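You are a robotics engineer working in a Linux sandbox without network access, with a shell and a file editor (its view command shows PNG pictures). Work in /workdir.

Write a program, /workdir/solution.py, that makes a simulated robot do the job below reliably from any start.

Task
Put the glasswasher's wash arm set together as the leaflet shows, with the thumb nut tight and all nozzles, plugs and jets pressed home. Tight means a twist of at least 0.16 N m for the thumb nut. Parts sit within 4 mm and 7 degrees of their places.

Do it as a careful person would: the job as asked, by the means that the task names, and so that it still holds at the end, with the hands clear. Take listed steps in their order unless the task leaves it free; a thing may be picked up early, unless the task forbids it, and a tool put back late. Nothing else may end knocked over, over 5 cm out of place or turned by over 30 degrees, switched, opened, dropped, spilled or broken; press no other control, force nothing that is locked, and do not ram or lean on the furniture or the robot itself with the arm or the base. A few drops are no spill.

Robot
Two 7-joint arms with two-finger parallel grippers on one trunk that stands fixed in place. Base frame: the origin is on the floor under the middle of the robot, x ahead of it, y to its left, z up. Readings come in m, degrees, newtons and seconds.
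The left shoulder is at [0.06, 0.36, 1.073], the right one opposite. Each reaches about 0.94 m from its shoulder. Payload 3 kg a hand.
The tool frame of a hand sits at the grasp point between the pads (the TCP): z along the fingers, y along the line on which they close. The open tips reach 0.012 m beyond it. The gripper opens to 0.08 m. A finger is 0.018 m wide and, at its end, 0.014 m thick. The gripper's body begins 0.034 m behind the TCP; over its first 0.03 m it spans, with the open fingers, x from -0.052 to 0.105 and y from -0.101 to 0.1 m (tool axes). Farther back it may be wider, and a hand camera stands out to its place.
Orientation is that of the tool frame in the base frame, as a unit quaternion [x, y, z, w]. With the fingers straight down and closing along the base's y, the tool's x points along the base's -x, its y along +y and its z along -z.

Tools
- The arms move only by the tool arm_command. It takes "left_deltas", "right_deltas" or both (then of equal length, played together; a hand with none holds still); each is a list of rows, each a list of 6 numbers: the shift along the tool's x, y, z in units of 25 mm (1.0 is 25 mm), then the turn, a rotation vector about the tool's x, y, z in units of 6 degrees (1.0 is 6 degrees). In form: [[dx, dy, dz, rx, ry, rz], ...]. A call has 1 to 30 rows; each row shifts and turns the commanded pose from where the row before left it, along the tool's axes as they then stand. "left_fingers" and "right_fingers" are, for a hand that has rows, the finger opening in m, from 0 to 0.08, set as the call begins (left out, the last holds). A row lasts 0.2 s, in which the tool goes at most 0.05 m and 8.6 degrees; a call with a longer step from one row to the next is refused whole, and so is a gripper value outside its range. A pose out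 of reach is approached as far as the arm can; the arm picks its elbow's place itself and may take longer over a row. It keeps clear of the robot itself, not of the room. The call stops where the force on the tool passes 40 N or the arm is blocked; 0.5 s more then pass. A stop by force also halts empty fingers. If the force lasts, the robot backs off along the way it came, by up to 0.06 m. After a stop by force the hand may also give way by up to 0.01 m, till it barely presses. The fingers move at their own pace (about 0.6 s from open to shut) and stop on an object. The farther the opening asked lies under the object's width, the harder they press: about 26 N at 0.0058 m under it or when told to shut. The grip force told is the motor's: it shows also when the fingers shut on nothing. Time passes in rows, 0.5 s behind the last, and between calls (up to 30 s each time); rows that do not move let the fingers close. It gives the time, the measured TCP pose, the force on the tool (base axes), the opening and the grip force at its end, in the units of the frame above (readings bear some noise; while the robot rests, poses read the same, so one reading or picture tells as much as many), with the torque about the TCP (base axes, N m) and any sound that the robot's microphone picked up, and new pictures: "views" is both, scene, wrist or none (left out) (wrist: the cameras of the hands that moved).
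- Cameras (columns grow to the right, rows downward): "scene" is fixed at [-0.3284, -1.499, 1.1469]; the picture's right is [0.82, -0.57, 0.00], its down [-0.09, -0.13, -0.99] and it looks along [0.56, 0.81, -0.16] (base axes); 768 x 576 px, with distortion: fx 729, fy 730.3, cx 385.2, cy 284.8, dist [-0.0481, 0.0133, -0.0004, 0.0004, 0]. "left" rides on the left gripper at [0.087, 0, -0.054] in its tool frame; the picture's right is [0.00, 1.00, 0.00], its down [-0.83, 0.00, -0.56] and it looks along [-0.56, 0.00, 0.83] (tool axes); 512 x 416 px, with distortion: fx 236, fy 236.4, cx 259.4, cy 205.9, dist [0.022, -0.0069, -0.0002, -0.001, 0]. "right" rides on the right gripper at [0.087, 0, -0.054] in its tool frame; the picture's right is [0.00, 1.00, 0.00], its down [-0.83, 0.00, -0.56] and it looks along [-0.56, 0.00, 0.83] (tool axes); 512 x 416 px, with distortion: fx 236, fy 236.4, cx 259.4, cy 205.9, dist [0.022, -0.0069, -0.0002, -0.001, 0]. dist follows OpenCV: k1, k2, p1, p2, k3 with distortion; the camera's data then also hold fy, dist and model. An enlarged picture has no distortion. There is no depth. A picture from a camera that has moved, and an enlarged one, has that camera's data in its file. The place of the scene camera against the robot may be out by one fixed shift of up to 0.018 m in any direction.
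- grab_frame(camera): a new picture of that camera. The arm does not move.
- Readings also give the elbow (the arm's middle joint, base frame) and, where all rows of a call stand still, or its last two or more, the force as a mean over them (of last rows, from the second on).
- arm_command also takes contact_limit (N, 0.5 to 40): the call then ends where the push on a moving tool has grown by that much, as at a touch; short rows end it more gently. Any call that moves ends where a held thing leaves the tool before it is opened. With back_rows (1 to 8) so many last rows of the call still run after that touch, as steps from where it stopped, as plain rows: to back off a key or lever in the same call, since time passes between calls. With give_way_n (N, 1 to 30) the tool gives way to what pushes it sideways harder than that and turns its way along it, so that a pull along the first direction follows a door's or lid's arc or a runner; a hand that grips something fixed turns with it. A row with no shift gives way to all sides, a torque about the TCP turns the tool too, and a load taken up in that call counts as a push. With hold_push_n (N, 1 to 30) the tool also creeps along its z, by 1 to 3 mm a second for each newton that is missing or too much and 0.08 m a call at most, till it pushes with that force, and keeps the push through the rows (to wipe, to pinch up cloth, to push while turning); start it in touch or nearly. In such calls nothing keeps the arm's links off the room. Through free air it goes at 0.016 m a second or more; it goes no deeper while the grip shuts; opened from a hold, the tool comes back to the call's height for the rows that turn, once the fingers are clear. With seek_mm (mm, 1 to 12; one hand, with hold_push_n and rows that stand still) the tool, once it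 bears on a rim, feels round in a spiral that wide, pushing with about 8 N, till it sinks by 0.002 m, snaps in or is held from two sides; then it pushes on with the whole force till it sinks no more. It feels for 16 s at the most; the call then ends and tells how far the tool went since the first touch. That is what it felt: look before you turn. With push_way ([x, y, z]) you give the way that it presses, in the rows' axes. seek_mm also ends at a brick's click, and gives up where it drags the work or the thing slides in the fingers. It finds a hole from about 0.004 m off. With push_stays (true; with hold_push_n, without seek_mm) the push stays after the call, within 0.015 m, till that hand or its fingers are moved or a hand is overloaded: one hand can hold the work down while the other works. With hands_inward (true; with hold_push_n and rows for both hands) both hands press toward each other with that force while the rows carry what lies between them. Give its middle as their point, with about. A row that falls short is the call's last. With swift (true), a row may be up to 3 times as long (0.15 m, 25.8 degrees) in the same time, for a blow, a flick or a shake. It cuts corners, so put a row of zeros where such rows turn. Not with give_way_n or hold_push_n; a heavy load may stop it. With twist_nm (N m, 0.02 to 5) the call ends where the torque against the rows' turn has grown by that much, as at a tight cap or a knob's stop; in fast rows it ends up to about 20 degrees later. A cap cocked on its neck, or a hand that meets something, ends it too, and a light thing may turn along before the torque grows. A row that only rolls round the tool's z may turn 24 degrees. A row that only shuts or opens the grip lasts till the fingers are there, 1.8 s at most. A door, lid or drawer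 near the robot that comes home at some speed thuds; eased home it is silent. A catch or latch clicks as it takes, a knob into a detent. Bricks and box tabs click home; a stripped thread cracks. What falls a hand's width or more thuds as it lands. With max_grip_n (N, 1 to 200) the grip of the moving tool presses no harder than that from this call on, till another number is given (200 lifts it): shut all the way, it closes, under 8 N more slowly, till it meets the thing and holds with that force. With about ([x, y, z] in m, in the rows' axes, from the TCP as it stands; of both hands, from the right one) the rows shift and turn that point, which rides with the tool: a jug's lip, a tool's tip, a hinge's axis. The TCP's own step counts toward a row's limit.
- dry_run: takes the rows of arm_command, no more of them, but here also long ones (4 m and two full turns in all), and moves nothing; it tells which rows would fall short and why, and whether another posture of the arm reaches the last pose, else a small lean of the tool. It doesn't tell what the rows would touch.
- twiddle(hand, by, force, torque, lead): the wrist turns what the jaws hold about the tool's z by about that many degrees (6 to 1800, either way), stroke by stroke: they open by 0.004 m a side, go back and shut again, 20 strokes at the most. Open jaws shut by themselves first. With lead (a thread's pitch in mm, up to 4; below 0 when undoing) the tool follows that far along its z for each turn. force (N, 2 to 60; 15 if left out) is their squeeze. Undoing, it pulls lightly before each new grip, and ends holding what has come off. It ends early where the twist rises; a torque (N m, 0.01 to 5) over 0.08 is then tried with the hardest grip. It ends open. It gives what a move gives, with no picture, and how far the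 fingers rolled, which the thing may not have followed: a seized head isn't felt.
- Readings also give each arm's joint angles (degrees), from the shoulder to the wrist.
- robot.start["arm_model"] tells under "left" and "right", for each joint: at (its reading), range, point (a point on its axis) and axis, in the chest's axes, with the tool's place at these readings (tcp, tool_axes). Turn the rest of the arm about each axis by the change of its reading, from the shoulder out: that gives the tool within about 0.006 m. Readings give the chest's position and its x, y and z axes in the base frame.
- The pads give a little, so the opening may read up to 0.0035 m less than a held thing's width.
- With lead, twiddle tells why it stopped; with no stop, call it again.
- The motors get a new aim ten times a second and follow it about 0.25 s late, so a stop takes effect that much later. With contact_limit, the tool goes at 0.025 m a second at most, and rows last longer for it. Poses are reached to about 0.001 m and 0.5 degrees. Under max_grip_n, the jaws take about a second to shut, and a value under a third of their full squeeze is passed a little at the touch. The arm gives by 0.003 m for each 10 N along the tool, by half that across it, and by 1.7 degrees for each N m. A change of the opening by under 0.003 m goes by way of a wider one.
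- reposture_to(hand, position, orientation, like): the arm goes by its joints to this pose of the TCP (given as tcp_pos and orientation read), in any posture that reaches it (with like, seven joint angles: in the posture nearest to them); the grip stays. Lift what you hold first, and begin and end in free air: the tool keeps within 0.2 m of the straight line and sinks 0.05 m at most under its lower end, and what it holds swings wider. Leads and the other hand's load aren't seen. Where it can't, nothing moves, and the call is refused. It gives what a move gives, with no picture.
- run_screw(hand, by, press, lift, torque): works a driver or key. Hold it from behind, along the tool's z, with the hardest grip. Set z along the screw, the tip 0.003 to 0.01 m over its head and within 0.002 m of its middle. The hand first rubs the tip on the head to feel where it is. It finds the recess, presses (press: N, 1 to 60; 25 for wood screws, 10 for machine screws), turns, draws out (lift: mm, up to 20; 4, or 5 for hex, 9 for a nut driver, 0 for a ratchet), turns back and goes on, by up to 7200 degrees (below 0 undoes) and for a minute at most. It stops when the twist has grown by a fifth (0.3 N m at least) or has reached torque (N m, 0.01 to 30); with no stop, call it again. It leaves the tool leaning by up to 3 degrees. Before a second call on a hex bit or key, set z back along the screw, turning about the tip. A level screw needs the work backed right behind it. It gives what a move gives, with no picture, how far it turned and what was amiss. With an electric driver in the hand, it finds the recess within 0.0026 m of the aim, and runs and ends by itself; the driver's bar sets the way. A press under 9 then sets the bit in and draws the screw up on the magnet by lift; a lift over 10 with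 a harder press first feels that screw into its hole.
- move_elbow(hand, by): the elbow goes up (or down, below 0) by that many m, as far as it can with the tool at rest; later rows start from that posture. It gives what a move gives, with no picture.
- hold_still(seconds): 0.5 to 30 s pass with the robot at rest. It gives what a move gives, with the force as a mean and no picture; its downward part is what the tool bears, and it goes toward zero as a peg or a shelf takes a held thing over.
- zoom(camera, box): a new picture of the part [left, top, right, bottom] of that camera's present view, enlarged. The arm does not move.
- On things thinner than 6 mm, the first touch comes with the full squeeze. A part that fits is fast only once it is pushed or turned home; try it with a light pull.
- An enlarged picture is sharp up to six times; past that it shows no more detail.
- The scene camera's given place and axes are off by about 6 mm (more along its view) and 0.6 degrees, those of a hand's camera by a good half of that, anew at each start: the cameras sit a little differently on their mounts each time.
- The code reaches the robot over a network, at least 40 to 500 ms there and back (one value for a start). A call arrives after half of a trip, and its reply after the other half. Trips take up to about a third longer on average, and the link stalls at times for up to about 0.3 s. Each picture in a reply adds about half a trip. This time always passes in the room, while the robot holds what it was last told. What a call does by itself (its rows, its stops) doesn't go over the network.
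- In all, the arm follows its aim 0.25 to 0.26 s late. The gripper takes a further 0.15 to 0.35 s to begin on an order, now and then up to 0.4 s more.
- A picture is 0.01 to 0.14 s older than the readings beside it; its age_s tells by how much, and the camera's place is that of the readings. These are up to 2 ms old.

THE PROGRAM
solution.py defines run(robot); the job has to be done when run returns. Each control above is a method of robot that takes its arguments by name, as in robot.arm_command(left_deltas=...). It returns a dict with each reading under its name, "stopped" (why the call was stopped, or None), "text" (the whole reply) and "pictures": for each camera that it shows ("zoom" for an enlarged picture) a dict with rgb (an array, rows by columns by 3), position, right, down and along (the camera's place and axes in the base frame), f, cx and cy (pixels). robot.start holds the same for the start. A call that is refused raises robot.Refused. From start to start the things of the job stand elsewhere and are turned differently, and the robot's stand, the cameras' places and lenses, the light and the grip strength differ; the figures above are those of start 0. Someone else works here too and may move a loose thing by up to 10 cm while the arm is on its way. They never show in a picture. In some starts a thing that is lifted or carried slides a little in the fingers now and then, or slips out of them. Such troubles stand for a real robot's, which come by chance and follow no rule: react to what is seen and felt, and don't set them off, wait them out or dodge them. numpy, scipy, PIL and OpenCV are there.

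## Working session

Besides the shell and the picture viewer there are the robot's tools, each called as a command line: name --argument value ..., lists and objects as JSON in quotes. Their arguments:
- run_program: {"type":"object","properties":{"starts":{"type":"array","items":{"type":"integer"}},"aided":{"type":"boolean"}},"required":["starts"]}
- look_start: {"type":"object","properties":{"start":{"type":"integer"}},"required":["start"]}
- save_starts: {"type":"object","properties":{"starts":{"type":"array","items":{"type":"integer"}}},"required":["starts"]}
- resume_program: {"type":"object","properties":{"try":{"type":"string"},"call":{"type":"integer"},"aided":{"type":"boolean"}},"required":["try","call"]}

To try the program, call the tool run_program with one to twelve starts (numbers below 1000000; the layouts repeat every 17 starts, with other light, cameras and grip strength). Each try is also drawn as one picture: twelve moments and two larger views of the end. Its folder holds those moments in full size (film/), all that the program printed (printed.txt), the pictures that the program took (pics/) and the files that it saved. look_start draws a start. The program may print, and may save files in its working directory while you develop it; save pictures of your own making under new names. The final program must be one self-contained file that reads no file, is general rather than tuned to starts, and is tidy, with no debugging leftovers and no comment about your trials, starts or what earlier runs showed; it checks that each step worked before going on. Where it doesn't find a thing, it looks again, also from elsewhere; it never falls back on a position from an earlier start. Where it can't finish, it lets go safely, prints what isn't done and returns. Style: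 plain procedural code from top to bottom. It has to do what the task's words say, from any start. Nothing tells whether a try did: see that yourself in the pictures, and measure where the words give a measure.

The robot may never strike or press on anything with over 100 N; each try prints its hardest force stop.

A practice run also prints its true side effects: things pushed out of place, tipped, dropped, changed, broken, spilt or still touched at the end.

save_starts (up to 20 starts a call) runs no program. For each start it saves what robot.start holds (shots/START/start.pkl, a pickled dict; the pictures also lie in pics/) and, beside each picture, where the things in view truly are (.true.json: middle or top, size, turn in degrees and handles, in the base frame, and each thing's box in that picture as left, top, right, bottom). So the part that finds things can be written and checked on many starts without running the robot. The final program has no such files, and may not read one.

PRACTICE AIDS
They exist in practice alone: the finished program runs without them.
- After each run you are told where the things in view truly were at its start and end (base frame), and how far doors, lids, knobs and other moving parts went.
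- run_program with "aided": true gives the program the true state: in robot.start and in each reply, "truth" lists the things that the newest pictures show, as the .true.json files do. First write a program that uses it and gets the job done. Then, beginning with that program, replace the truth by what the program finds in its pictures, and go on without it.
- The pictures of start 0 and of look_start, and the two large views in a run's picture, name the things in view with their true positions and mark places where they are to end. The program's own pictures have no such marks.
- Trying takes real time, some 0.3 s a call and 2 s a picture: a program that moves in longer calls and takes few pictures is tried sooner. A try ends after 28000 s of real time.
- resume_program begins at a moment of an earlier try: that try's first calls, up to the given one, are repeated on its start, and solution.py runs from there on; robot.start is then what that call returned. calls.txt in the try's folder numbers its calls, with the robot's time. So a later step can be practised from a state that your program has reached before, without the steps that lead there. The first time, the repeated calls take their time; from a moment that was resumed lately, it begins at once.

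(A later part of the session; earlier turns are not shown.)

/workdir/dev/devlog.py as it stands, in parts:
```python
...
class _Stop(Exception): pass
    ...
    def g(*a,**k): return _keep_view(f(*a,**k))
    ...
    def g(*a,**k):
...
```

```bash
cd /workdir; cat > dev/lv.sh <<'EOF'
#!/bin/bash
# lv.sh RUN START line0 line1 [width]: log lines with joints
sed -n "$3,$4p" /workdir/runs/$1_start$2/log.txt | grep -v "^ *<[a-z]" | sed 's/ T\[[^]]*\]//; s/, /,/g; s/ t=[0-9.]*//; s/the force on the tool changed by as much as was asked/TOUCH/; s/; the commanded pose is now the measured one//; s/contact_limit/cl/; s/stops so far.*//; s/^ *//; s/ push_way=([^)]*)//; s/ g[0-9.]* q/ q/; s/stopped in row/row/; s/ (\(left\|right\) hand)//' | cut -c1-${5:-170}
EOF
chmod +x dev/lv.sh; dev/lv.sh 016 33 686 709 250 | grep "^#\|TRIAL\|STUCK"; echo; dev/lv.sh 016 33 436 445 330 | grep "^#\|insert"; echo; dev/lv.sh 016 21 608 650 330 | grep "^#\|TRIAL\|STUCK"; sed -n 641p runs/016_start21/log.txt | cut -c300-600
```

```text
#420  n=2 | r p[584.4,-35.8,835.8] F[0.1,-0.3,-0.1] w10.8 q[-34,60,65,126,-143,49,105] 
#421  n=5 | r p[585.6,-35.0,838.1] F[-1.0,0.3,-0.6] w10.8 q[-33,58,65,124,-128,47,94] 
#422  n=25 cl=3 | r p[585.3,-35.1,834.0] F[0.6,0.0,0.4] w10.8 q[-32,58,64,124,-129,47,95] row 10: TOUCH; the commanded pose now lies on the row's line,as far along as the tool got stopped in row 10 (right hand): the force on the tool changed by as mu
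#423  n=9 hold_push_n=3 | r p[584.9,-34.4,831.3] F[0.9,0.4,1.7] w10.8 q[-32,59,64,124,-129,47,95] 
TRIAL T jet 58 lean 45 view 13 ok 1 snap 0 stop 1 foot [0.9,-0.3,-1.8] spun -0.8 low -3.9 tilt [0.0,2.2]
#425  n=5 cl=8 | r p[584.2,-34.6,842.4] F[0.5,0.1,-0.3] w10.8 q[-33,57,65,124,-128,47,94] 
#426  n=3 | r p[583.2,-35.3,846.9] F[0.3,-0.5,-0.4] w10.8 q[-35,58,66,127,-141,48,105] 
#428  n=2 | r p[581.8,-36.0,840.4] F[-1.0,0.1,-0.1] w10.8 q[-35,59,65,127,-143,49,106] 
#429  n=2 | r p[582.0,-35.9,836.6] F[0.1,-0.1,-0.5] w10.8 q[-34,59,65,127,-144,49,106] 
#431  n=2 | r p[583.7,-35.4,835.6] F[-0.7,0.5,-0.4] w10.8 q[-34,60,64,126,-144,49,106] 
#432  n=15 cl=3 | r p[596.1,-16.8,866.3] F[0.3,0.2,-0.6] w11.2 q[-33,58,66,125,-150,49,102] row 11: the force on the tool passed its limit at 130 N (the readings are from after the stop) 
#433  n=9 hold_push_n=3 | r p[596.7,-16.2,858.1] F[0.6,-0.1,-0.4] w11.2 q[-32,59,65,125,-152,49,103]  

#277  n=5 cl=8 | r p[541.0,-58.6,841.3] F[-0.1,-0.1,-0.8] w11.2 q[78,39,-41,142,1,-31,34] 
#278  n=3 | r p[540.6,-59.1,849.2] F[-0.5,0.9,0.6] w11.2 q[78,38,-42,143,1,-31,34] 
#280  n=2 | r p[543.3,-62.4,843.7] F[0.1,0.1,-0.4] w11.2 q[72,37,-37,142,1,-33,30] 
#281  n=2 | r p[543.3,-62.6,843.6] F[0.6,-0.3,0.7] w11.2 q[71,36,-36,142,3,-33,28]  right hand out of reach,approached as far as the arm can: row 1 (row 1: joint 6 at its end (1 is at the shoulder); short by 0.005 m and 0.0 degrees)
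!! TROUBLE insert the right hand was stopped on its way down (out of reach)

TRIAL K jet 108 lean 62 view 3 ok 0 snap 0 stop 0 foot [1.8,0.2,-0.3] spun 1.3 low -6.7 tilt [-0.1,2.9]
#368  n=5 cl=8 | l p[496.7,-91.6,829.1] F[0.5,0.9,-0.2] w11.2 q[67,44,-6,106,-83,72,-32] 
#369  n=3 | l p[500.1,-89.1,838.8] F[0.2,-0.9,0.1] w11.2 q[67,42,-6,107,-83,72,-32] 
#371  n=2 | l p[498.4,-90.4,831.9] F[-0.4,0.4,-0.4] w11.2 q[67,44,-6,106,-83,72,-32] 
#372  n=2 | l p[499.9,-90.0,829.8] F[0.8,0.0,-0.6] w11.2 q[67,44,-6,106,-83,72,-32] 
#374  n=2 | l p[500.2,-91.4,827.8] F[-0.6,0.0,-0.5] w11.2 q[67,44,-6,105,-83,72,-32] 
#375  n=6 cl=3 | l p[500.3,-91.7,822.3] F[-0.7,-0.5,0.8] w11.2 q[67,45,-6,105,-83,72,-32] row 6: TOUCH; the commanded pose now lies on the row's line,as far along as the tool got stopped in row 6 (left hand): the force on the tool changed by as much as was asked; the commanded pose now lies on the row's line,as far along as the 
#376  n=5 hold_push_n=12 seek_mm=3 | l p[496.9,-95.1,816.0] F[-0.6,0.6,4.7] w11.2 q[68,47,-6,104,-83,74,-31] row 5: it sank and bears again,or is held from two sides the left tool went since the first touch: [-0.0038,-0.0032,-0.005] stopped in row 5 (left hand): it sank and bears again,or is held from two sides; the commanded po
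#377  n=9 hold_push_n=3 | l p[496.7,-95.3,816.5] F[0.7,-0.4,2.1] w11.2 q[68,47,-6,104,-83,74,-31] 
TRIAL K jet 108 lean 62 view 1 ok 0 snap 0 stop 0 foot [3.9,0.0,-2.1] spun 3.5 low -8.5 tilt [-0.2,2.8]
#379  n=5 cl=8 | l p[497.2,-95.3,828.2] F[-0.2,0.5,-1.3] w11.2 q[68,45,-6,104,-83,74,-32] 
#380  n=4 | l p[499.8,-91.3,838.9] F[0.1,-0.3,-0.1] w11.2 q[67,43,-6,106,-83,72,-33] 
#382  n=2 | l p[500.7,-95.3,833.7] F[-0.5,-0.1,-1.4] w11.2 q[65,43,-4,105,-80,70,-35] 
#383  n=2 | l p[500.9,-94.6,828.9] F[0.9,0.5,-0.2] w11.2 q[65,43,-4,104,-80,70,-35] 
#385  n=2 | l p[501.8,-95.1,827.9] F[-0.5,0.5,-0.9] w11.2 q[65,44,-4,104,-80,70,-35] 
#386  n=5 cl=3 | l p[502.0,-95.1,821.8] F[0.2,0.5,0.2] w11.4 q[65,44,-4,104,-79,70,-35] row 5: the force on the tool passed its limit at 40 N (the readings are from after the stop) the right wrist leant on something,up to 24 N heard: thud,thud,thud 
#387  n=5 hold_push_n=12 seek_mm=3 | l p[506.1,-92.5,764.3] F[-0.3,-0.4,-0.6] w11.4 q[60,48,-3,103,-82,59,-33] row 5: it sank and bears again,or is held from two sides the left tool went since the first touch: [0.0031,0.0026,-0.0232] heard: thud,thud 
#388  n=9 hold_push_n=3 | l p[506.4,-92.6,764.3] F[-0.8,1.0,2.4] w11.4 q[60,48,-3,103,-82,59,-33]  
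#390  n=6 cl=12 | l p[504.3,-92.6,813.8] F[-0.2,-0.2,0.1] w11.4 q[60,41,-3,107,-81,59,-37]  
ured one the right wrist leant on something, up to 24 N heard: thud, thud, thud stops so far: 1, the hardest at 40 N stopped in row 5 (right hand): the force on the tool passed its limit at 40 N (the readings are from after the stop); the commanded pose is now the measured one
```

```bash
cd /workdir; ls; wc -l src/*
```

```text
__pycache__
dev
mosaic.py
pics
runs
shots
solution.py
src
start0
   104 src/10_base.py
   114 src/20_motion.py
   103 src/30_camera.py
    84 src/35_shapes.py
   187 src/40_fit.py
   281 src/50_room.py
   225 src/60_find.py
   209 src/65_survey.py
   268 src/70_plan.py
   231 src/80_handle.py
   374 src/85_mount.py
  2180 total
```

```bash
cd /workdir; cat src/10_base* src/20_motion*
```

```text
"""Puts the glasswasher's wash arm set together.

Lengths are metres and angles degrees. A pose is a 4 x 4 matrix in the base frame.
"""
import itertools

import cv2
import numpy as np
from scipy.ndimage import binary_fill_holes
from scipy.spatial import KDTree
from scipy.spatial.transform import Rotation

MM = 0.001
HANDS = ("left", "right")
SIDE = {"left": 1, "right": -1}
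OTHER = {"left": "right", "right": "left"}
UP = np.array([0.0, 0.0, 1.0])
FINGERS_DOWN = np.diag([-1.0, 1.0, -1.0])

# What is known of the robot and of the bench. run() fills both.
rig = {}
bench = {}


class Trouble(Exception):
    """A step did not work."""


def first(entry):
    return entry[0]


def second(entry):
    return entry[1]


# ---------------------------------------------------------------- geometry

def unit(v):
    v = np.asarray(v, float)
    return v / max(np.linalg.norm(v), 1e-12)


def turn(axis, degrees):
    return Rotation.from_rotvec(unit(axis) * np.radians(degrees)).as_matrix()


def turn_between(a, b):
    """The least rotation that takes direction a to direction b."""
    axis = np.cross(a, b)
    if np.linalg.norm(axis) < 1e-9:
        axis = np.cross(a, [0.6, 0.64, 0.48])
    return turn(axis, angle_between(a, b))


def angle_between(a, b):
    return np.degrees(np.arccos(np.clip(unit(a) @ unit(b), -1, 1)))


def rotation_vector(rotation):
    return Rotation.from_matrix(rotation).as_rotvec(degrees=True)


def wrap(angle, period=360):
    return (angle + period / 2) % period - period / 2


def bearing(v):
    return np.degrees(np.arctan2(v[1], v[0]))


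def level(yaw):
    """The level unit vector with this bearing."""
    return turn(UP, yaw)[:, 0]


def pose(position=(0, 0, 0), rotation=np.eye(3)):
    result = np.eye(4)
    result[:3, :3] = rotation
    result[:3, 3] = position
    return result


def inverse(p):
    return pose(-p[:3, :3].T @ p[:3, 3], p[:3, :3].T)


def apply(p, points):
    return np.asarray(points, float) @ p[:3, :3].T + p[:3, 3]


def shifted(p, by):
    return pose(p[:3, 3] + by, p[:3, :3])


def distance(a, b):
    return np.linalg.norm(a[:3, 3] - b[:3, 3])


def hand_rotation(yaw=0, pitch=0, roll=0):
    """Fingers down. Yaw is the way the camera faces, and pitch lifts its gaze."""
    return turn(UP, yaw) @ FINGERS_DOWN @ turn([0, 1, 0], -pitch) @ turn([1, 0, 0], roll)


# ---------------------------------------------------------------- moving the arms

def call(control, **arguments):
    reply = getattr(rig["robot"], control)(**arguments)
    if "left_tcp_pos" in reply:
        rig["reading"] = reply
    rig["snaps"] += "snap" in str(reply.get("heard"))
    return reply


def tcp(hand):
    reading = rig["reading"]
    return pose(reading[hand + "_tcp_pos"], Rotation.from_quat(reading[hand + "_orientation"]).as_matrix())


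def opening(hand):
    return rig["reading"][hand + "_grip_width"]


def force(hand):
    return np.array(rig["reading"][hand + "_ft_force"])


def shoulder(hand):
    return np.array(rig["reading"]["chest position"]) + [0.06, 0.36 * SIDE[hand], 0]


def stretch(hand, goal):
    """How far the wrist is from the shoulder at this pose. The arm is straight at 0.72 m."""
    wrist = goal[:3, 3] - 0.207 * goal[:3, 2] - shoulder(hand)
    along = wrist @ goal[:3, 2]
    return np.hypot(along, np.linalg.norm(wrist - along * goal[:3, 2]) - 0.088)


def heading(hand, goal):
    """The hand's yaw, counted through the range of its last joint."""
    quaternion = Rotation.from_matrix(goal[:3, :3] @ FINGERS_DOWN).as_quat()
    middle = bearing(goal[:3, 3] - shoulder(hand)) - 45 * SIDE[hand]
    return middle + wrap(np.degrees(2 * np.arctan2(quaternion[2], quaternion[3])) - middle)


def line(hand, start, goal, pace=0.04, swing=8.0):
    """Poses along the straight way from start to goal, turning the way the wrist can."""
    yaws = [heading(hand, p) for p in (start, goal)]
    leans = [rotation_vector(turn(UP, -yaw) @ p[:3, :3] @ FINGERS_DOWN) for yaw, p in zip(yaws, (start, goal))]
    angle = np.hypot(yaws[1] - yaws[0], np.linalg.norm(leans[1] - leans[0]))
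    count = int(np.ceil(max(distance(start, goal) / pace, angle / swing, 1)))
    poses = []
    for share in np.arange(1, count + 1) / count:
        lean = Rotation.from_rotvec(leans[0] + share * (leans[1] - leans[0]), degrees=True).as_matrix()
        rotation = turn(UP, yaws[0] + share * (yaws[1] - yaws[0])) @ lean @ FINGERS_DOWN
        poses.append(pose(start[:3, 3] + share * (goal[:3, 3] - start[:3, 3]), rotation))
    return poses


def path(hand, start, goals, pace=0.04, swing=8.0):
    poses = [start]
    for goal in goals:
        poses += line(hand, poses[-1], goal, pace, swing)
    return poses


def rows_of(poses):
    """The rows through these poses, and where they end. The robot rounds each row, so the next makes up for that."""
    rows, here = [], poses[0]
    for goal in poses[1:]:
        step = inverse(here) @ goal
        shift, rotation = step[:3, 3].round(4), rotation_vector(step[:3, :3]).round(2)
        rows.append([*map(float, shift / 0.025), *map(float, rotation / 6)])
        here = here @ pose(shift, Rotation.from_rotvec(rotation, degrees=True).as_matrix())
    return rows, here


def move(hand, *goals, pace=0.04, swing=8.0, rest=0, fingers=None, **options):
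    """Moves the hand in straight lines through the goals. Returns why it stopped early, or None."""
    rows, end = rows_of(path(hand, rig["aim"][hand], goals, pace, swing))
    rows += [[0.0] * 6] * rest
    if fingers is not None:
        options[hand + "_fingers"] = float(np.clip(fingers, 0, 0.08))
    stopped = None
    while rows and not stopped:
        reply = call("arm_command", **{hand + "_deltas": rows[:30]}, **options)
        stopped = reply["stopped"] or ("out of reach" if "out of reach" in reply["text"] else None)
        rows = rows[30:]
    strayed = distance(tcp(hand), end) > 6 * MM
    rig["aim"][hand] = tcp(hand) if stopped or strayed or "hold_push_n" in options else end
    return stopped


def ease_down(hand, goal, lifts):
    """Comes down on the goal in steps (mm above it). Each makes up for part of the error that the last one left."""
    for lift in lifts:
        stopped = move(hand, shifted(goal, lift * MM * UP), rest=1)
        if stopped:
            raise Trouble(f"the {hand} hand was stopped on its way down ({stopped})")
        aim, here = rig["aim"][hand], tcp(hand)
        error = np.concatenate([(here - aim)[:3, 3], rotation_vector(here[:3, :3] @ aim[:3, :3].T)])
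        rig["aim"][hand] = nudged(aim, error * (0.5 if lift > 10 else 0.25), np.eye(3))


def push_down(hand, newtons):
    """Presses straight down for a moment."""
    move(hand, rig["aim"][hand], rest=8, hold_push_n=newtons, push_way=[float(v) for v in -tcp(hand)[2, :3]])


def lift_hand(hand, height, **options):
    return move(hand, shifted(rig["aim"][hand], height * UP), pace=0.012, rest=1, **options)


def set_fingers(hand, width, **options):
    move(hand, rig["aim"][hand], fingers=width, **options)
    return opening(hand)
```

```bash
cd /workdir; cat src/35_shapes* src/50_room*
```

```text
# ---------------------------------------------------------------- the shapes of things (mm)

def make_shape(profile=(), rims=(), lines=(), boxes=(), holes=()):
    """A shape in its own frame: z is up and the origin is in the middle of its underside.

    profile: (radius, z) of a turned body; boxes: (low corner, high corner); holes: (x, radius, floor z).
    Its visible edges are the profile's outline, rims (x, radius, z) and lines (one end, other end).
    """
    parts = {"profile": profile, "rims": rims, "lines": lines, "boxes": boxes, "holes": holes}
    return {name: np.array(value, float) * MM for name, value in parts.items()}


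def on_both_fingers(points, width):
    one = np.array(points) + [0, width / 2 / MM, 0]
    return np.concatenate([one, one * [1, -1, 1]])


def finger_blocks(width):
    """Boxes round the two fingers (tool frame) when they are this far apart."""
    blocks = [[(-9.5, -1, -7.5), (9.5, 15, 12)], [(-10.5, 8, -15), (10.5, 21, -7)], [(-11, 11, -34), (11, 27, -15)]]
    return np.sort(on_both_fingers(blocks, width), axis=1)


def fingers_shape(width):
    """The two fingers, with the edges of theirs that the hand's camera sees."""
    edges = [[(6.50, -1.26, 10.59), (6.51, 8.06, 10.84)], [(9.11, 9.41, 6.17), (9.11, 9.47, -6.02)],
             [(8.55, 8.00, -6.87), (-8.55, 7.99, -6.90)], [(-9.30, 7.59, -6.10), (-9.30, 0.50, -5.91)],
             [(-8.86, 0.22, -5.83), (-8.64, 0.05, -0.27)], [(-8.92, 8.41, -7.32), (-10.05, 16.38, -21.19)],
             [(9.05, 16.10, -7.34), (10.42, 23.65, -20.71)]]
    return make_shape(lines=on_both_fingers(edges, width), boxes=finger_blocks(width))


def turned_shape(profile, rims, bore=None):
    return make_shape(profile, [(0, radius, z) for radius, z in rims], holes=[(0, bore, -1)] if bore else ())


def peg_shape(stem, shoulder, head, crown, height, dot=None):
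    """A head on a stem, given by their radii and the heights where the head begins and ends."""
    profile = [(stem - 1.2, 0), (stem, 1.2), (stem, shoulder), (head, shoulder + 0.01), (head, height - 3), (crown, height)]
    return turned_shape(profile, profile[:2] + profile[3:] + ([(dot, height)] if dot else []))


def bar_shape(length, width, height, holes, saddle=False):
    """An arm along x. Its holes are (distance from the middle, radius) on either side of the bore."""
    low, high = (-length / 2, -width / 2, 0), (length / 2, width / 2, height)
    corners = [np.where(choice, high, low) for choice in itertools.product((0, 1), repeat=3)]
    lines = [(corners[i], corners[i + k]) for i in range(8) for k in (1, 2, 4) if not i & k]
    boxes = [(low, high)]
    for side in (-1, 1) if saddle else ():
        cheek = [(11.7 * side, 16.01), (11.7 * side, 22.7), (15.8 * side, 27.2), (16.4 * side, 27.2), (16.4 * side, 16.01)]
        lines += [((x, -12, z), (x, 12, z)) for x, z in cheek[:2] + cheek[3:]]
        lines += [((a[0], y, a[1]), (b[0], y, b[1])) for y in (-12, 12) for a, b in zip(cheek, cheek[1:])]
        boxes += [np.sort([(inner * side, -12, 16), (16.4 * side, 12, top)], axis=0) for inner, top in ((11.7, 22.7), (14.8, 25.8))]
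    holes = [(0, 7.4, -1)] + [(side * x, radius, 4) for side in (-1, 1) for x, radius in holes]
    return make_shape(rims=[(x, radius, height) for x, radius, _ in holes], lines=lines, boxes=boxes, holes=holes)


SPINDLE = [(7, 34.01), (7, 79), (5.7, 81), (3.7, 81.01), (3.7, 92.6), (2.95, 94)]
SHAPES = {
    "hub": turned_shape([(78, 0), (78, 3), (71.5, 12), (20.3, 12.01), (20.3, 30), (18, 34), *SPINDLE],
                        [(78, 3), (71.5, 12), (20.3, 12.02), (18, 34), (7, 34.02), (5.7, 81), (2.95, 94)]),
    "spindle": turned_shape(SPINDLE, [(5.7, 81), (2.95, 94)]),
    "strainer": turned_shape([(28.8, 0), (28.8, 20)], [(28.8, 0), (28.8, 20), (22.7, 20)], 20.6),
    "ring": turned_shape([(14.9, 0), (14.9, 8)], [(14.9, 0), (14.9, 8), (7.45, 7)], 7.45),
    "wash arm": bar_shape(292, 32, 16, [(40, 4.7), (69, 4.7), (98, 4.7), (130, 7.15)], saddle=True),
    "rinse arm": bar_shape(244, 21.6, 14, [(58, 3.8), (108, 3.8)]),
    "nut": turned_shape([(10.8, 0), (10.8, 16), (16.6, 16.01), (16.6, 25.8), (14.5, 28)],
                        [(10.8, 0), (16.6, 16.02), (16.6, 25.8), (14.5, 28)]),
    "nozzle": peg_shape(4.5, 10, 7.5, 5.7, 25, 2.95),
    "plug": peg_shape(6.9, 10, 11, 9.4, 23),
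    "jet": peg_shape(3.5, 9, 6.1, 4.1, 23, 1.15),
}
COUNTS = {"hub": 1, "wash arm": 1, "rinse arm": 1, "strainer": 1, "nozzle": 6, "plug": 2, "jet": 4, "nut": 1, "ring": 2}
PEGS = ("nozzle", "plug", "jet")
ARMS = ("wash arm", "rinse arm")

# The leaflet: what goes on the spindle, with the height of its seat, and then which holes of which arm the pegs take.
STACK = (("strainer", 12), ("ring", 34), ("wash arm", 42), ("rinse arm", 58), ("ring", 72), ("nut", 81))
HOLES = {"nozzle": ("wash arm", (40, 69, 98)), "plug": ("wash arm", (130,)), "jet": ("rinse arm", (58, 108))}
BOSS_SHOULDER = 30 * MM
SPINDLE_SHOULDER = 79 * MM
SPINDLE_TOP = 94 * MM


# ---------------------------------------------------------------- keeping clear of things

# The palm, the box on its back, the camera's strut, the camera, the flange and the wrist (tool frame).
HAND_BODY = np.array([[(-20, -101, -105), (20, 101, -34)], [(-52, -18, -80), (-20, 18, -43)],
                      [(20, -8, -100), (75, 8, -60)], [(72, -15, -82), (105, 15, -46)],
                      [(-52, -98, -150), (52, 98, -100)], [(-66, -66, -280), (66, 66, -150)]]) * MM
TRAY_HALF = np.array([165, 135]) * MM
TRAY_FLOOR = 4 * MM
TRAY_RIM = 11 * MM
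TRAY = make_shape(lines=[*[((-150, y, 11), (150, y, 11)) for y in (-135, 135)],
                         *[((x, -120, 11), (x, 120, 11)) for x in (-165, 165)]])


def box_skin(low, high, spacing=5 * MM):
    """Points on the faces of a box."""
    counts = np.ceil((np.subtract(high, low)) / spacing).astype(int) + 1
    grid = np.stack(np.meshgrid(*map(np.linspace, low, high, counts)), axis=-1).reshape(-1, 3)
    return grid[(np.isclose(grid, low) | np.isclose(grid, high)).any(axis=1)]


def circle(radius, z, spacing=4 * MM):
    angles = np.linspace(0, 2 * np.pi, int(2 * np.pi * radius / spacing) + 4, endpoint=False)
    return np.column_stack([radius * np.cos(angles), radius * np.sin(angles), np.full(len(angles), z)])


def skin(kind):
    """Points on the surface of a part, in its own frame."""
    shape = SHAPES[kind]
    if "skin" not in shape:
        points = [box_skin(low, high, 6 * MM) for low, high in shape["boxes"]]
        for a, b in zip(shape["profile"], shape["profile"][1:]):
            points += [circle(*ring) for ring in np.linspace(b, a, int(np.linalg.norm(b - a) / (7 * MM)) + 1, False)]
        shape["skin"] = np.vstack(points + [circle(*ring) for ring in shape["profile"][:1]])
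    return shape["skin"]


def bounds(kind):
    return np.array([skin(kind).min(axis=0), skin(kind).max(axis=0)])


def width_of(kind):
    return 2 * bounds(kind)[1, 1]


def section_of(kind):
    """An arm's width and height, without its saddle."""
    return SHAPES[kind]["boxes"][0, 1, 1:] * [2, 1]


def stem_of(kind):
    return SHAPES[kind]["profile"][2, 1]


def middle_of(thing):
    return apply(thing["place"], bounds(thing["kind"]).mean(axis=0))


def furnish(trays):
    """Notes the trays, with their rims, ribs and sockets, and the leaflet that stands behind them."""
    table = np.mean([tray[2, 3] for tray in trays.values()])
    trays = {side: pose([*tray[:2, 3], table], tray[:3, :3]) for side, tray in trays.items()}
    across = trays["left"][:3, 3] - trays["right"][:3, 3]
    station = pose(trays["right"][:3, 3] + across / 2, turn(UP, bearing(across) - 90))
    rim = box_skin((*-TRAY_HALF, 0), (*TRAY_HALF, 4 * MM), 4 * MM)
    rim = rim[(np.abs(rim[:, :2]) > TRAY_HALF - 6 * MM).any(axis=1) & (rim[:, 2] > 0)] + [0, 0, 8 * MM]
    ribs = [box_skin(np.array([x - 4, near, 12]) * MM, np.array([x + 4, far, 12]) * MM)
            for x in (-85, 85) for near, far in ((-8, 31), (59, 109))]
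    sockets = [circle((11 if abs(x + y) == 180 else 8.5) * MM, 16 * MM) + np.array([x, y, 0]) * MM
               for x in (-105, -35, 35, 105) for y in (-75, 0, 75)]
    sheet = box_skin((0, -0.213, 0), (0, 0.213, 0.305), 0.012) @ turn([0, 1, 0], 30).T
    foot = box_skin((0, -0.213, 6 * MM), (0.19, 0.213, 6 * MM), 0.012)
    bench.update(station=station, trays=trays, table=table)
    bench["leaflet"] = apply(station, np.vstack([sheet, foot]) + [TRAY_HALF[0], 0, 0])
    bench["fixed"] = np.vstack([apply(trays["left"], np.vstack([rim, *ribs])),
                                apply(trays["right"], np.vstack([rim, *sockets])), bench["leaflet"]])


def floor_at(points):
    """The height of the table, the tray or the hub's foot under these points."""
    height = np.zeros(np.shape(points)[:-1])
    for tray in bench["trays"].values():
        height[(np.abs(apply(inverse(tray), points)[..., :2]) < TRAY_HALF).all(axis=-1)] = TRAY_FLOOR
    for hub in things_of("hub"):
        height[np.linalg.norm(apply(inverse(hub["place"]), points)[..., :2], axis=-1) < 73 * MM] = 12 * MM
    return bench["table"] + height


def things_of(kind):
    return [thing for thing in bench["things"] if thing["kind"] == kind]


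def put_at(thing, place):
    """Notes a thing's new place. What is mounted on it goes along."""
    change = place @ inverse(thing["place"])
    thing["place"] = place
    for other in bench["things"]:
        if other.get("on") is thing:
            put_at(other, change @ other["place"])


def loose(kind):
    return [thing for thing in things_of(kind) if not thing.get("on") and not thing.get("held")]


def mounted(kind):
    return [thing for thing in things_of(kind) if thing.get("on")]


def load_of(hand):
    return next((thing for thing in bench["things"] if thing.get("held") == hand), None)


def standing(but=None):
    """All things that are not in a hand."""
    return [thing for thing in bench["things"] if thing is not but and not thing.get("held")]


def forget(thing):
    bench["things"] = [other for other in bench["things"] if other is not thing]


def lose(thing):
    """Gives up a thing that is not where it should be, so that the next survey looks for it."""
    forget(thing)
    raise Trouble(f"the {thing['kind']} is not where it was")


def check_hold(hand):
    """Gives up a load that is no longer between the fingers."""
    thing = load_of(hand)
    if thing and opening(hand) < 0.6 * thing["grip"]:
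        forget(thing)
        raise Trouble(f"the {thing['kind']} has slipped out of the fingers")


def obstacles(but=None):
    """Points on everything that stands on the table."""
    return np.vstack([bench["fixed"]] + [apply(thing["place"], skin(thing["kind"])) for thing in standing(but)])


def gap(boxes, place, points, enough=0.03):
    """The least distance from the points to boxes that stand at this place, or enough if it is more."""
    local = apply(inverse(place), points)
    near = ((local > boxes[:, 0].min(axis=0) - enough) & (local < boxes[:, 1].max(axis=0) + enough)).all(axis=1)
    beyond = np.maximum(boxes[:, 0] - local[near, None], local[near, None] - boxes[:, 1])
    distances = np.linalg.norm(np.maximum(beyond, 0), axis=-1) + np.minimum(beyond.max(axis=-1), 0)
    return distances.min(initial=enough)


def corners_of(boxes):
    return np.vstack([np.where(choice, boxes[:, 1], boxes[:, 0]) for choice in itertools.product((0, 1), repeat=3)])


def floor_gap(tool, boxes):
    corners = apply(tool, corners_of(boxes))
    return (corners[:, 2] - floor_at(corners)).min()


def off_floor(tool, width):
    """This tool pose, raised as far as the hand needs to clear the floor."""
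    lowest = min(floor_gap(tool, HAND_BODY) - 2 * MM, floor_gap(tool, finger_blocks(width)[[0, 3]] * MM) - 0.5 * MM)
    return shifted(tool, max(-lowest, 0) * UP)


def clearances(tool, width, points, load=None):
    """How near the hand's body comes to these points or the table, and how near the fingers and their load come."""
    body = min(floor_gap(tool, HAND_BODY), gap(HAND_BODY, tool, points))
    fingers = gap(finger_blocks(width) * MM, tool, points)
    if load:
        fingers = min(fingers, gap(bounds(load["kind"])[None], tool @ load["in hand"], points))
    return body, fingers


def twist(hand, tool):
    """How far the arm's last joint is from the middle of its range at this pose."""
    return heading(hand, tool) - bearing(tool[:3, 3] - shoulder(hand)) + 45 * SIDE[hand]


def strain(hand, tool):
    """A cost for how awkward this pose is for the arm. It is infinite out of reach."""
    turned, length = abs(twist(hand, tool)) / 150, stretch(hand, tool)
    outward = tool[:2, 2] @ unit((tool[:3, 3] - shoulder(hand))[:2])
    if turned > 1 or length > 0.715 or outward > 0.83:
        return np.inf
    across = -SIDE[hand] * tool[1, 3]
    excess = np.maximum([(length - 0.66) / 0.04, (length - 0.7) / 0.005, (across - 0.1) / 0.1, (outward - 0.65) / 0.15], 0)
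    failures = sum(distance(tool, other) < 0.07 and np.trace(tool[:3, :3].T @ other[:3, :3]) > 2.8
                   for other in rig["failed"][hand])
    return 0.5 * turned ** 2 + turned ** 6 + excess @ excess + 5 * failures


def crowding(room, wanted):
    """A cost for having only this much room. It is infinite where things touch."""
    return np.inf if room < 0.5 * MM else 8 * (max(wanted - room, 0) / wanted) ** 3


def effort(hand, tool, width, points, bound=np.inf, load=None):
    """A cost for coming down to this pose from above. The reckoning ends once it passes the bound."""
    cost = strain(hand, tool)
    for lift, share in ((0, 1), (0.025, 0.2), (0.06, 0.2)):
        if cost >= bound:
            return np.inf
        body, fingers = clearances(shifted(tool, lift * UP), width, points, load)
        cost += share * (crowding(body, 12 * MM) + crowding(fingers, 5 * MM))
    return cost


def easiest(hand, tools, width, points, bound=np.inf):
    """The tool pose of the least effort among these, as (effort, pose)."""
    best = (np.inf, None)
    for tool in sorted(tools, key=lambda tool: strain(hand, tool)):
        best = min(best, (effort(hand, tool, width, points, min(best[0], bound)), tool), key=first)
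    return best


def route(hand, goal, width):
    """The shortest way to the goal that keeps clear of everything, as a list of poses."""
    start, points, load = rig["aim"][hand], obstacles(), load_of(hand)
    wanted = min(0.022, *(min(clearances(end, width, points, load)) - 1 * MM for end in (start, goal)))
    front = bench["station"][0, 3] + 0.03
    ways = []
    for rise, fall, round_front in itertools.product(np.arange(0, 0.25, 0.03), np.arange(0, 0.25, 0.03), (0, 1)):
        way = [shifted(start, rise * UP), shifted(goal, fall * UP), goal]
        if round_front:
            way[1:1] = [shifted(p, [min(front - p[0, 3], 0), 0, 0]) for p in way[:2]]
        ways.append((sum(map(distance, [start] + way, way)) + 0.5 * (rise + fall), way))
    best, most = None, -np.inf
    for _, way in sorted(ways, key=first):
        spare = 0
        for step in path(hand, start, way, 0.025, 10)[1:]:
            near_end = min(distance(step, start), distance(step, goal)) < 0.05
            spare = min(spare, min(clearances(step, width, points, load)) - (wanted if near_end else 0.022),
                        0.717 - stretch(hand, step))
            if spare <= most:
                break
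        if spare > most:
            best, most = way, spare
        if most >= 0:
            break
    return [b for a, b in zip([start] + best, best) if not np.allclose(a, b)] or [goal]


def fail_at(hand, tool, reason):
    """Notes a pose as one to be shunned in later plans, and reports the trouble."""
    rig["failed"][hand].append(tool)
    raise Trouble(reason)


def parking_pose(hand):
    return pose([0.33, 0.47 * SIDE[hand], bench["table"] + 0.33], hand_rotation())


def unwind(hand):
    """Gives the arm a plain posture again, well away from the bench."""
    aside = parking_pose(hand)
    move(hand, *route(hand, aside, opening(hand)), rest=1)
    call("reposture_to", hand=hand, position=[float(v) for v in aside[:3, 3]], orientation=[0.0, 1.0, 0.0, 0.0],
         like=[0, -36, 0, 150, 0, 65, 0])
    rig["aim"][hand] = tcp(hand)


def go(hand, goal, fingers=None):
    """Takes the hand through free air to the goal."""
    if np.abs(rig["reading"][hand + "_joint angles"][0:3:2]).max() > 110:
        unwind(hand)
    stopped = move(hand, *route(hand, goal, max(opening(hand), fingers or 0)), rest=1, fingers=fingers)
    check_hold(hand)
    if stopped:
        fail_at(hand, goal, f"the {hand} hand was stopped on its way ({stopped})")


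def park(hand):
    if distance(rig["aim"][hand], parking_pose(hand)) > 0.02:
        go(hand, parking_pose(hand))


def travel(hand, goal, fingers=None):
    park(OTHER[hand])
    go(hand, goal, fingers)
```

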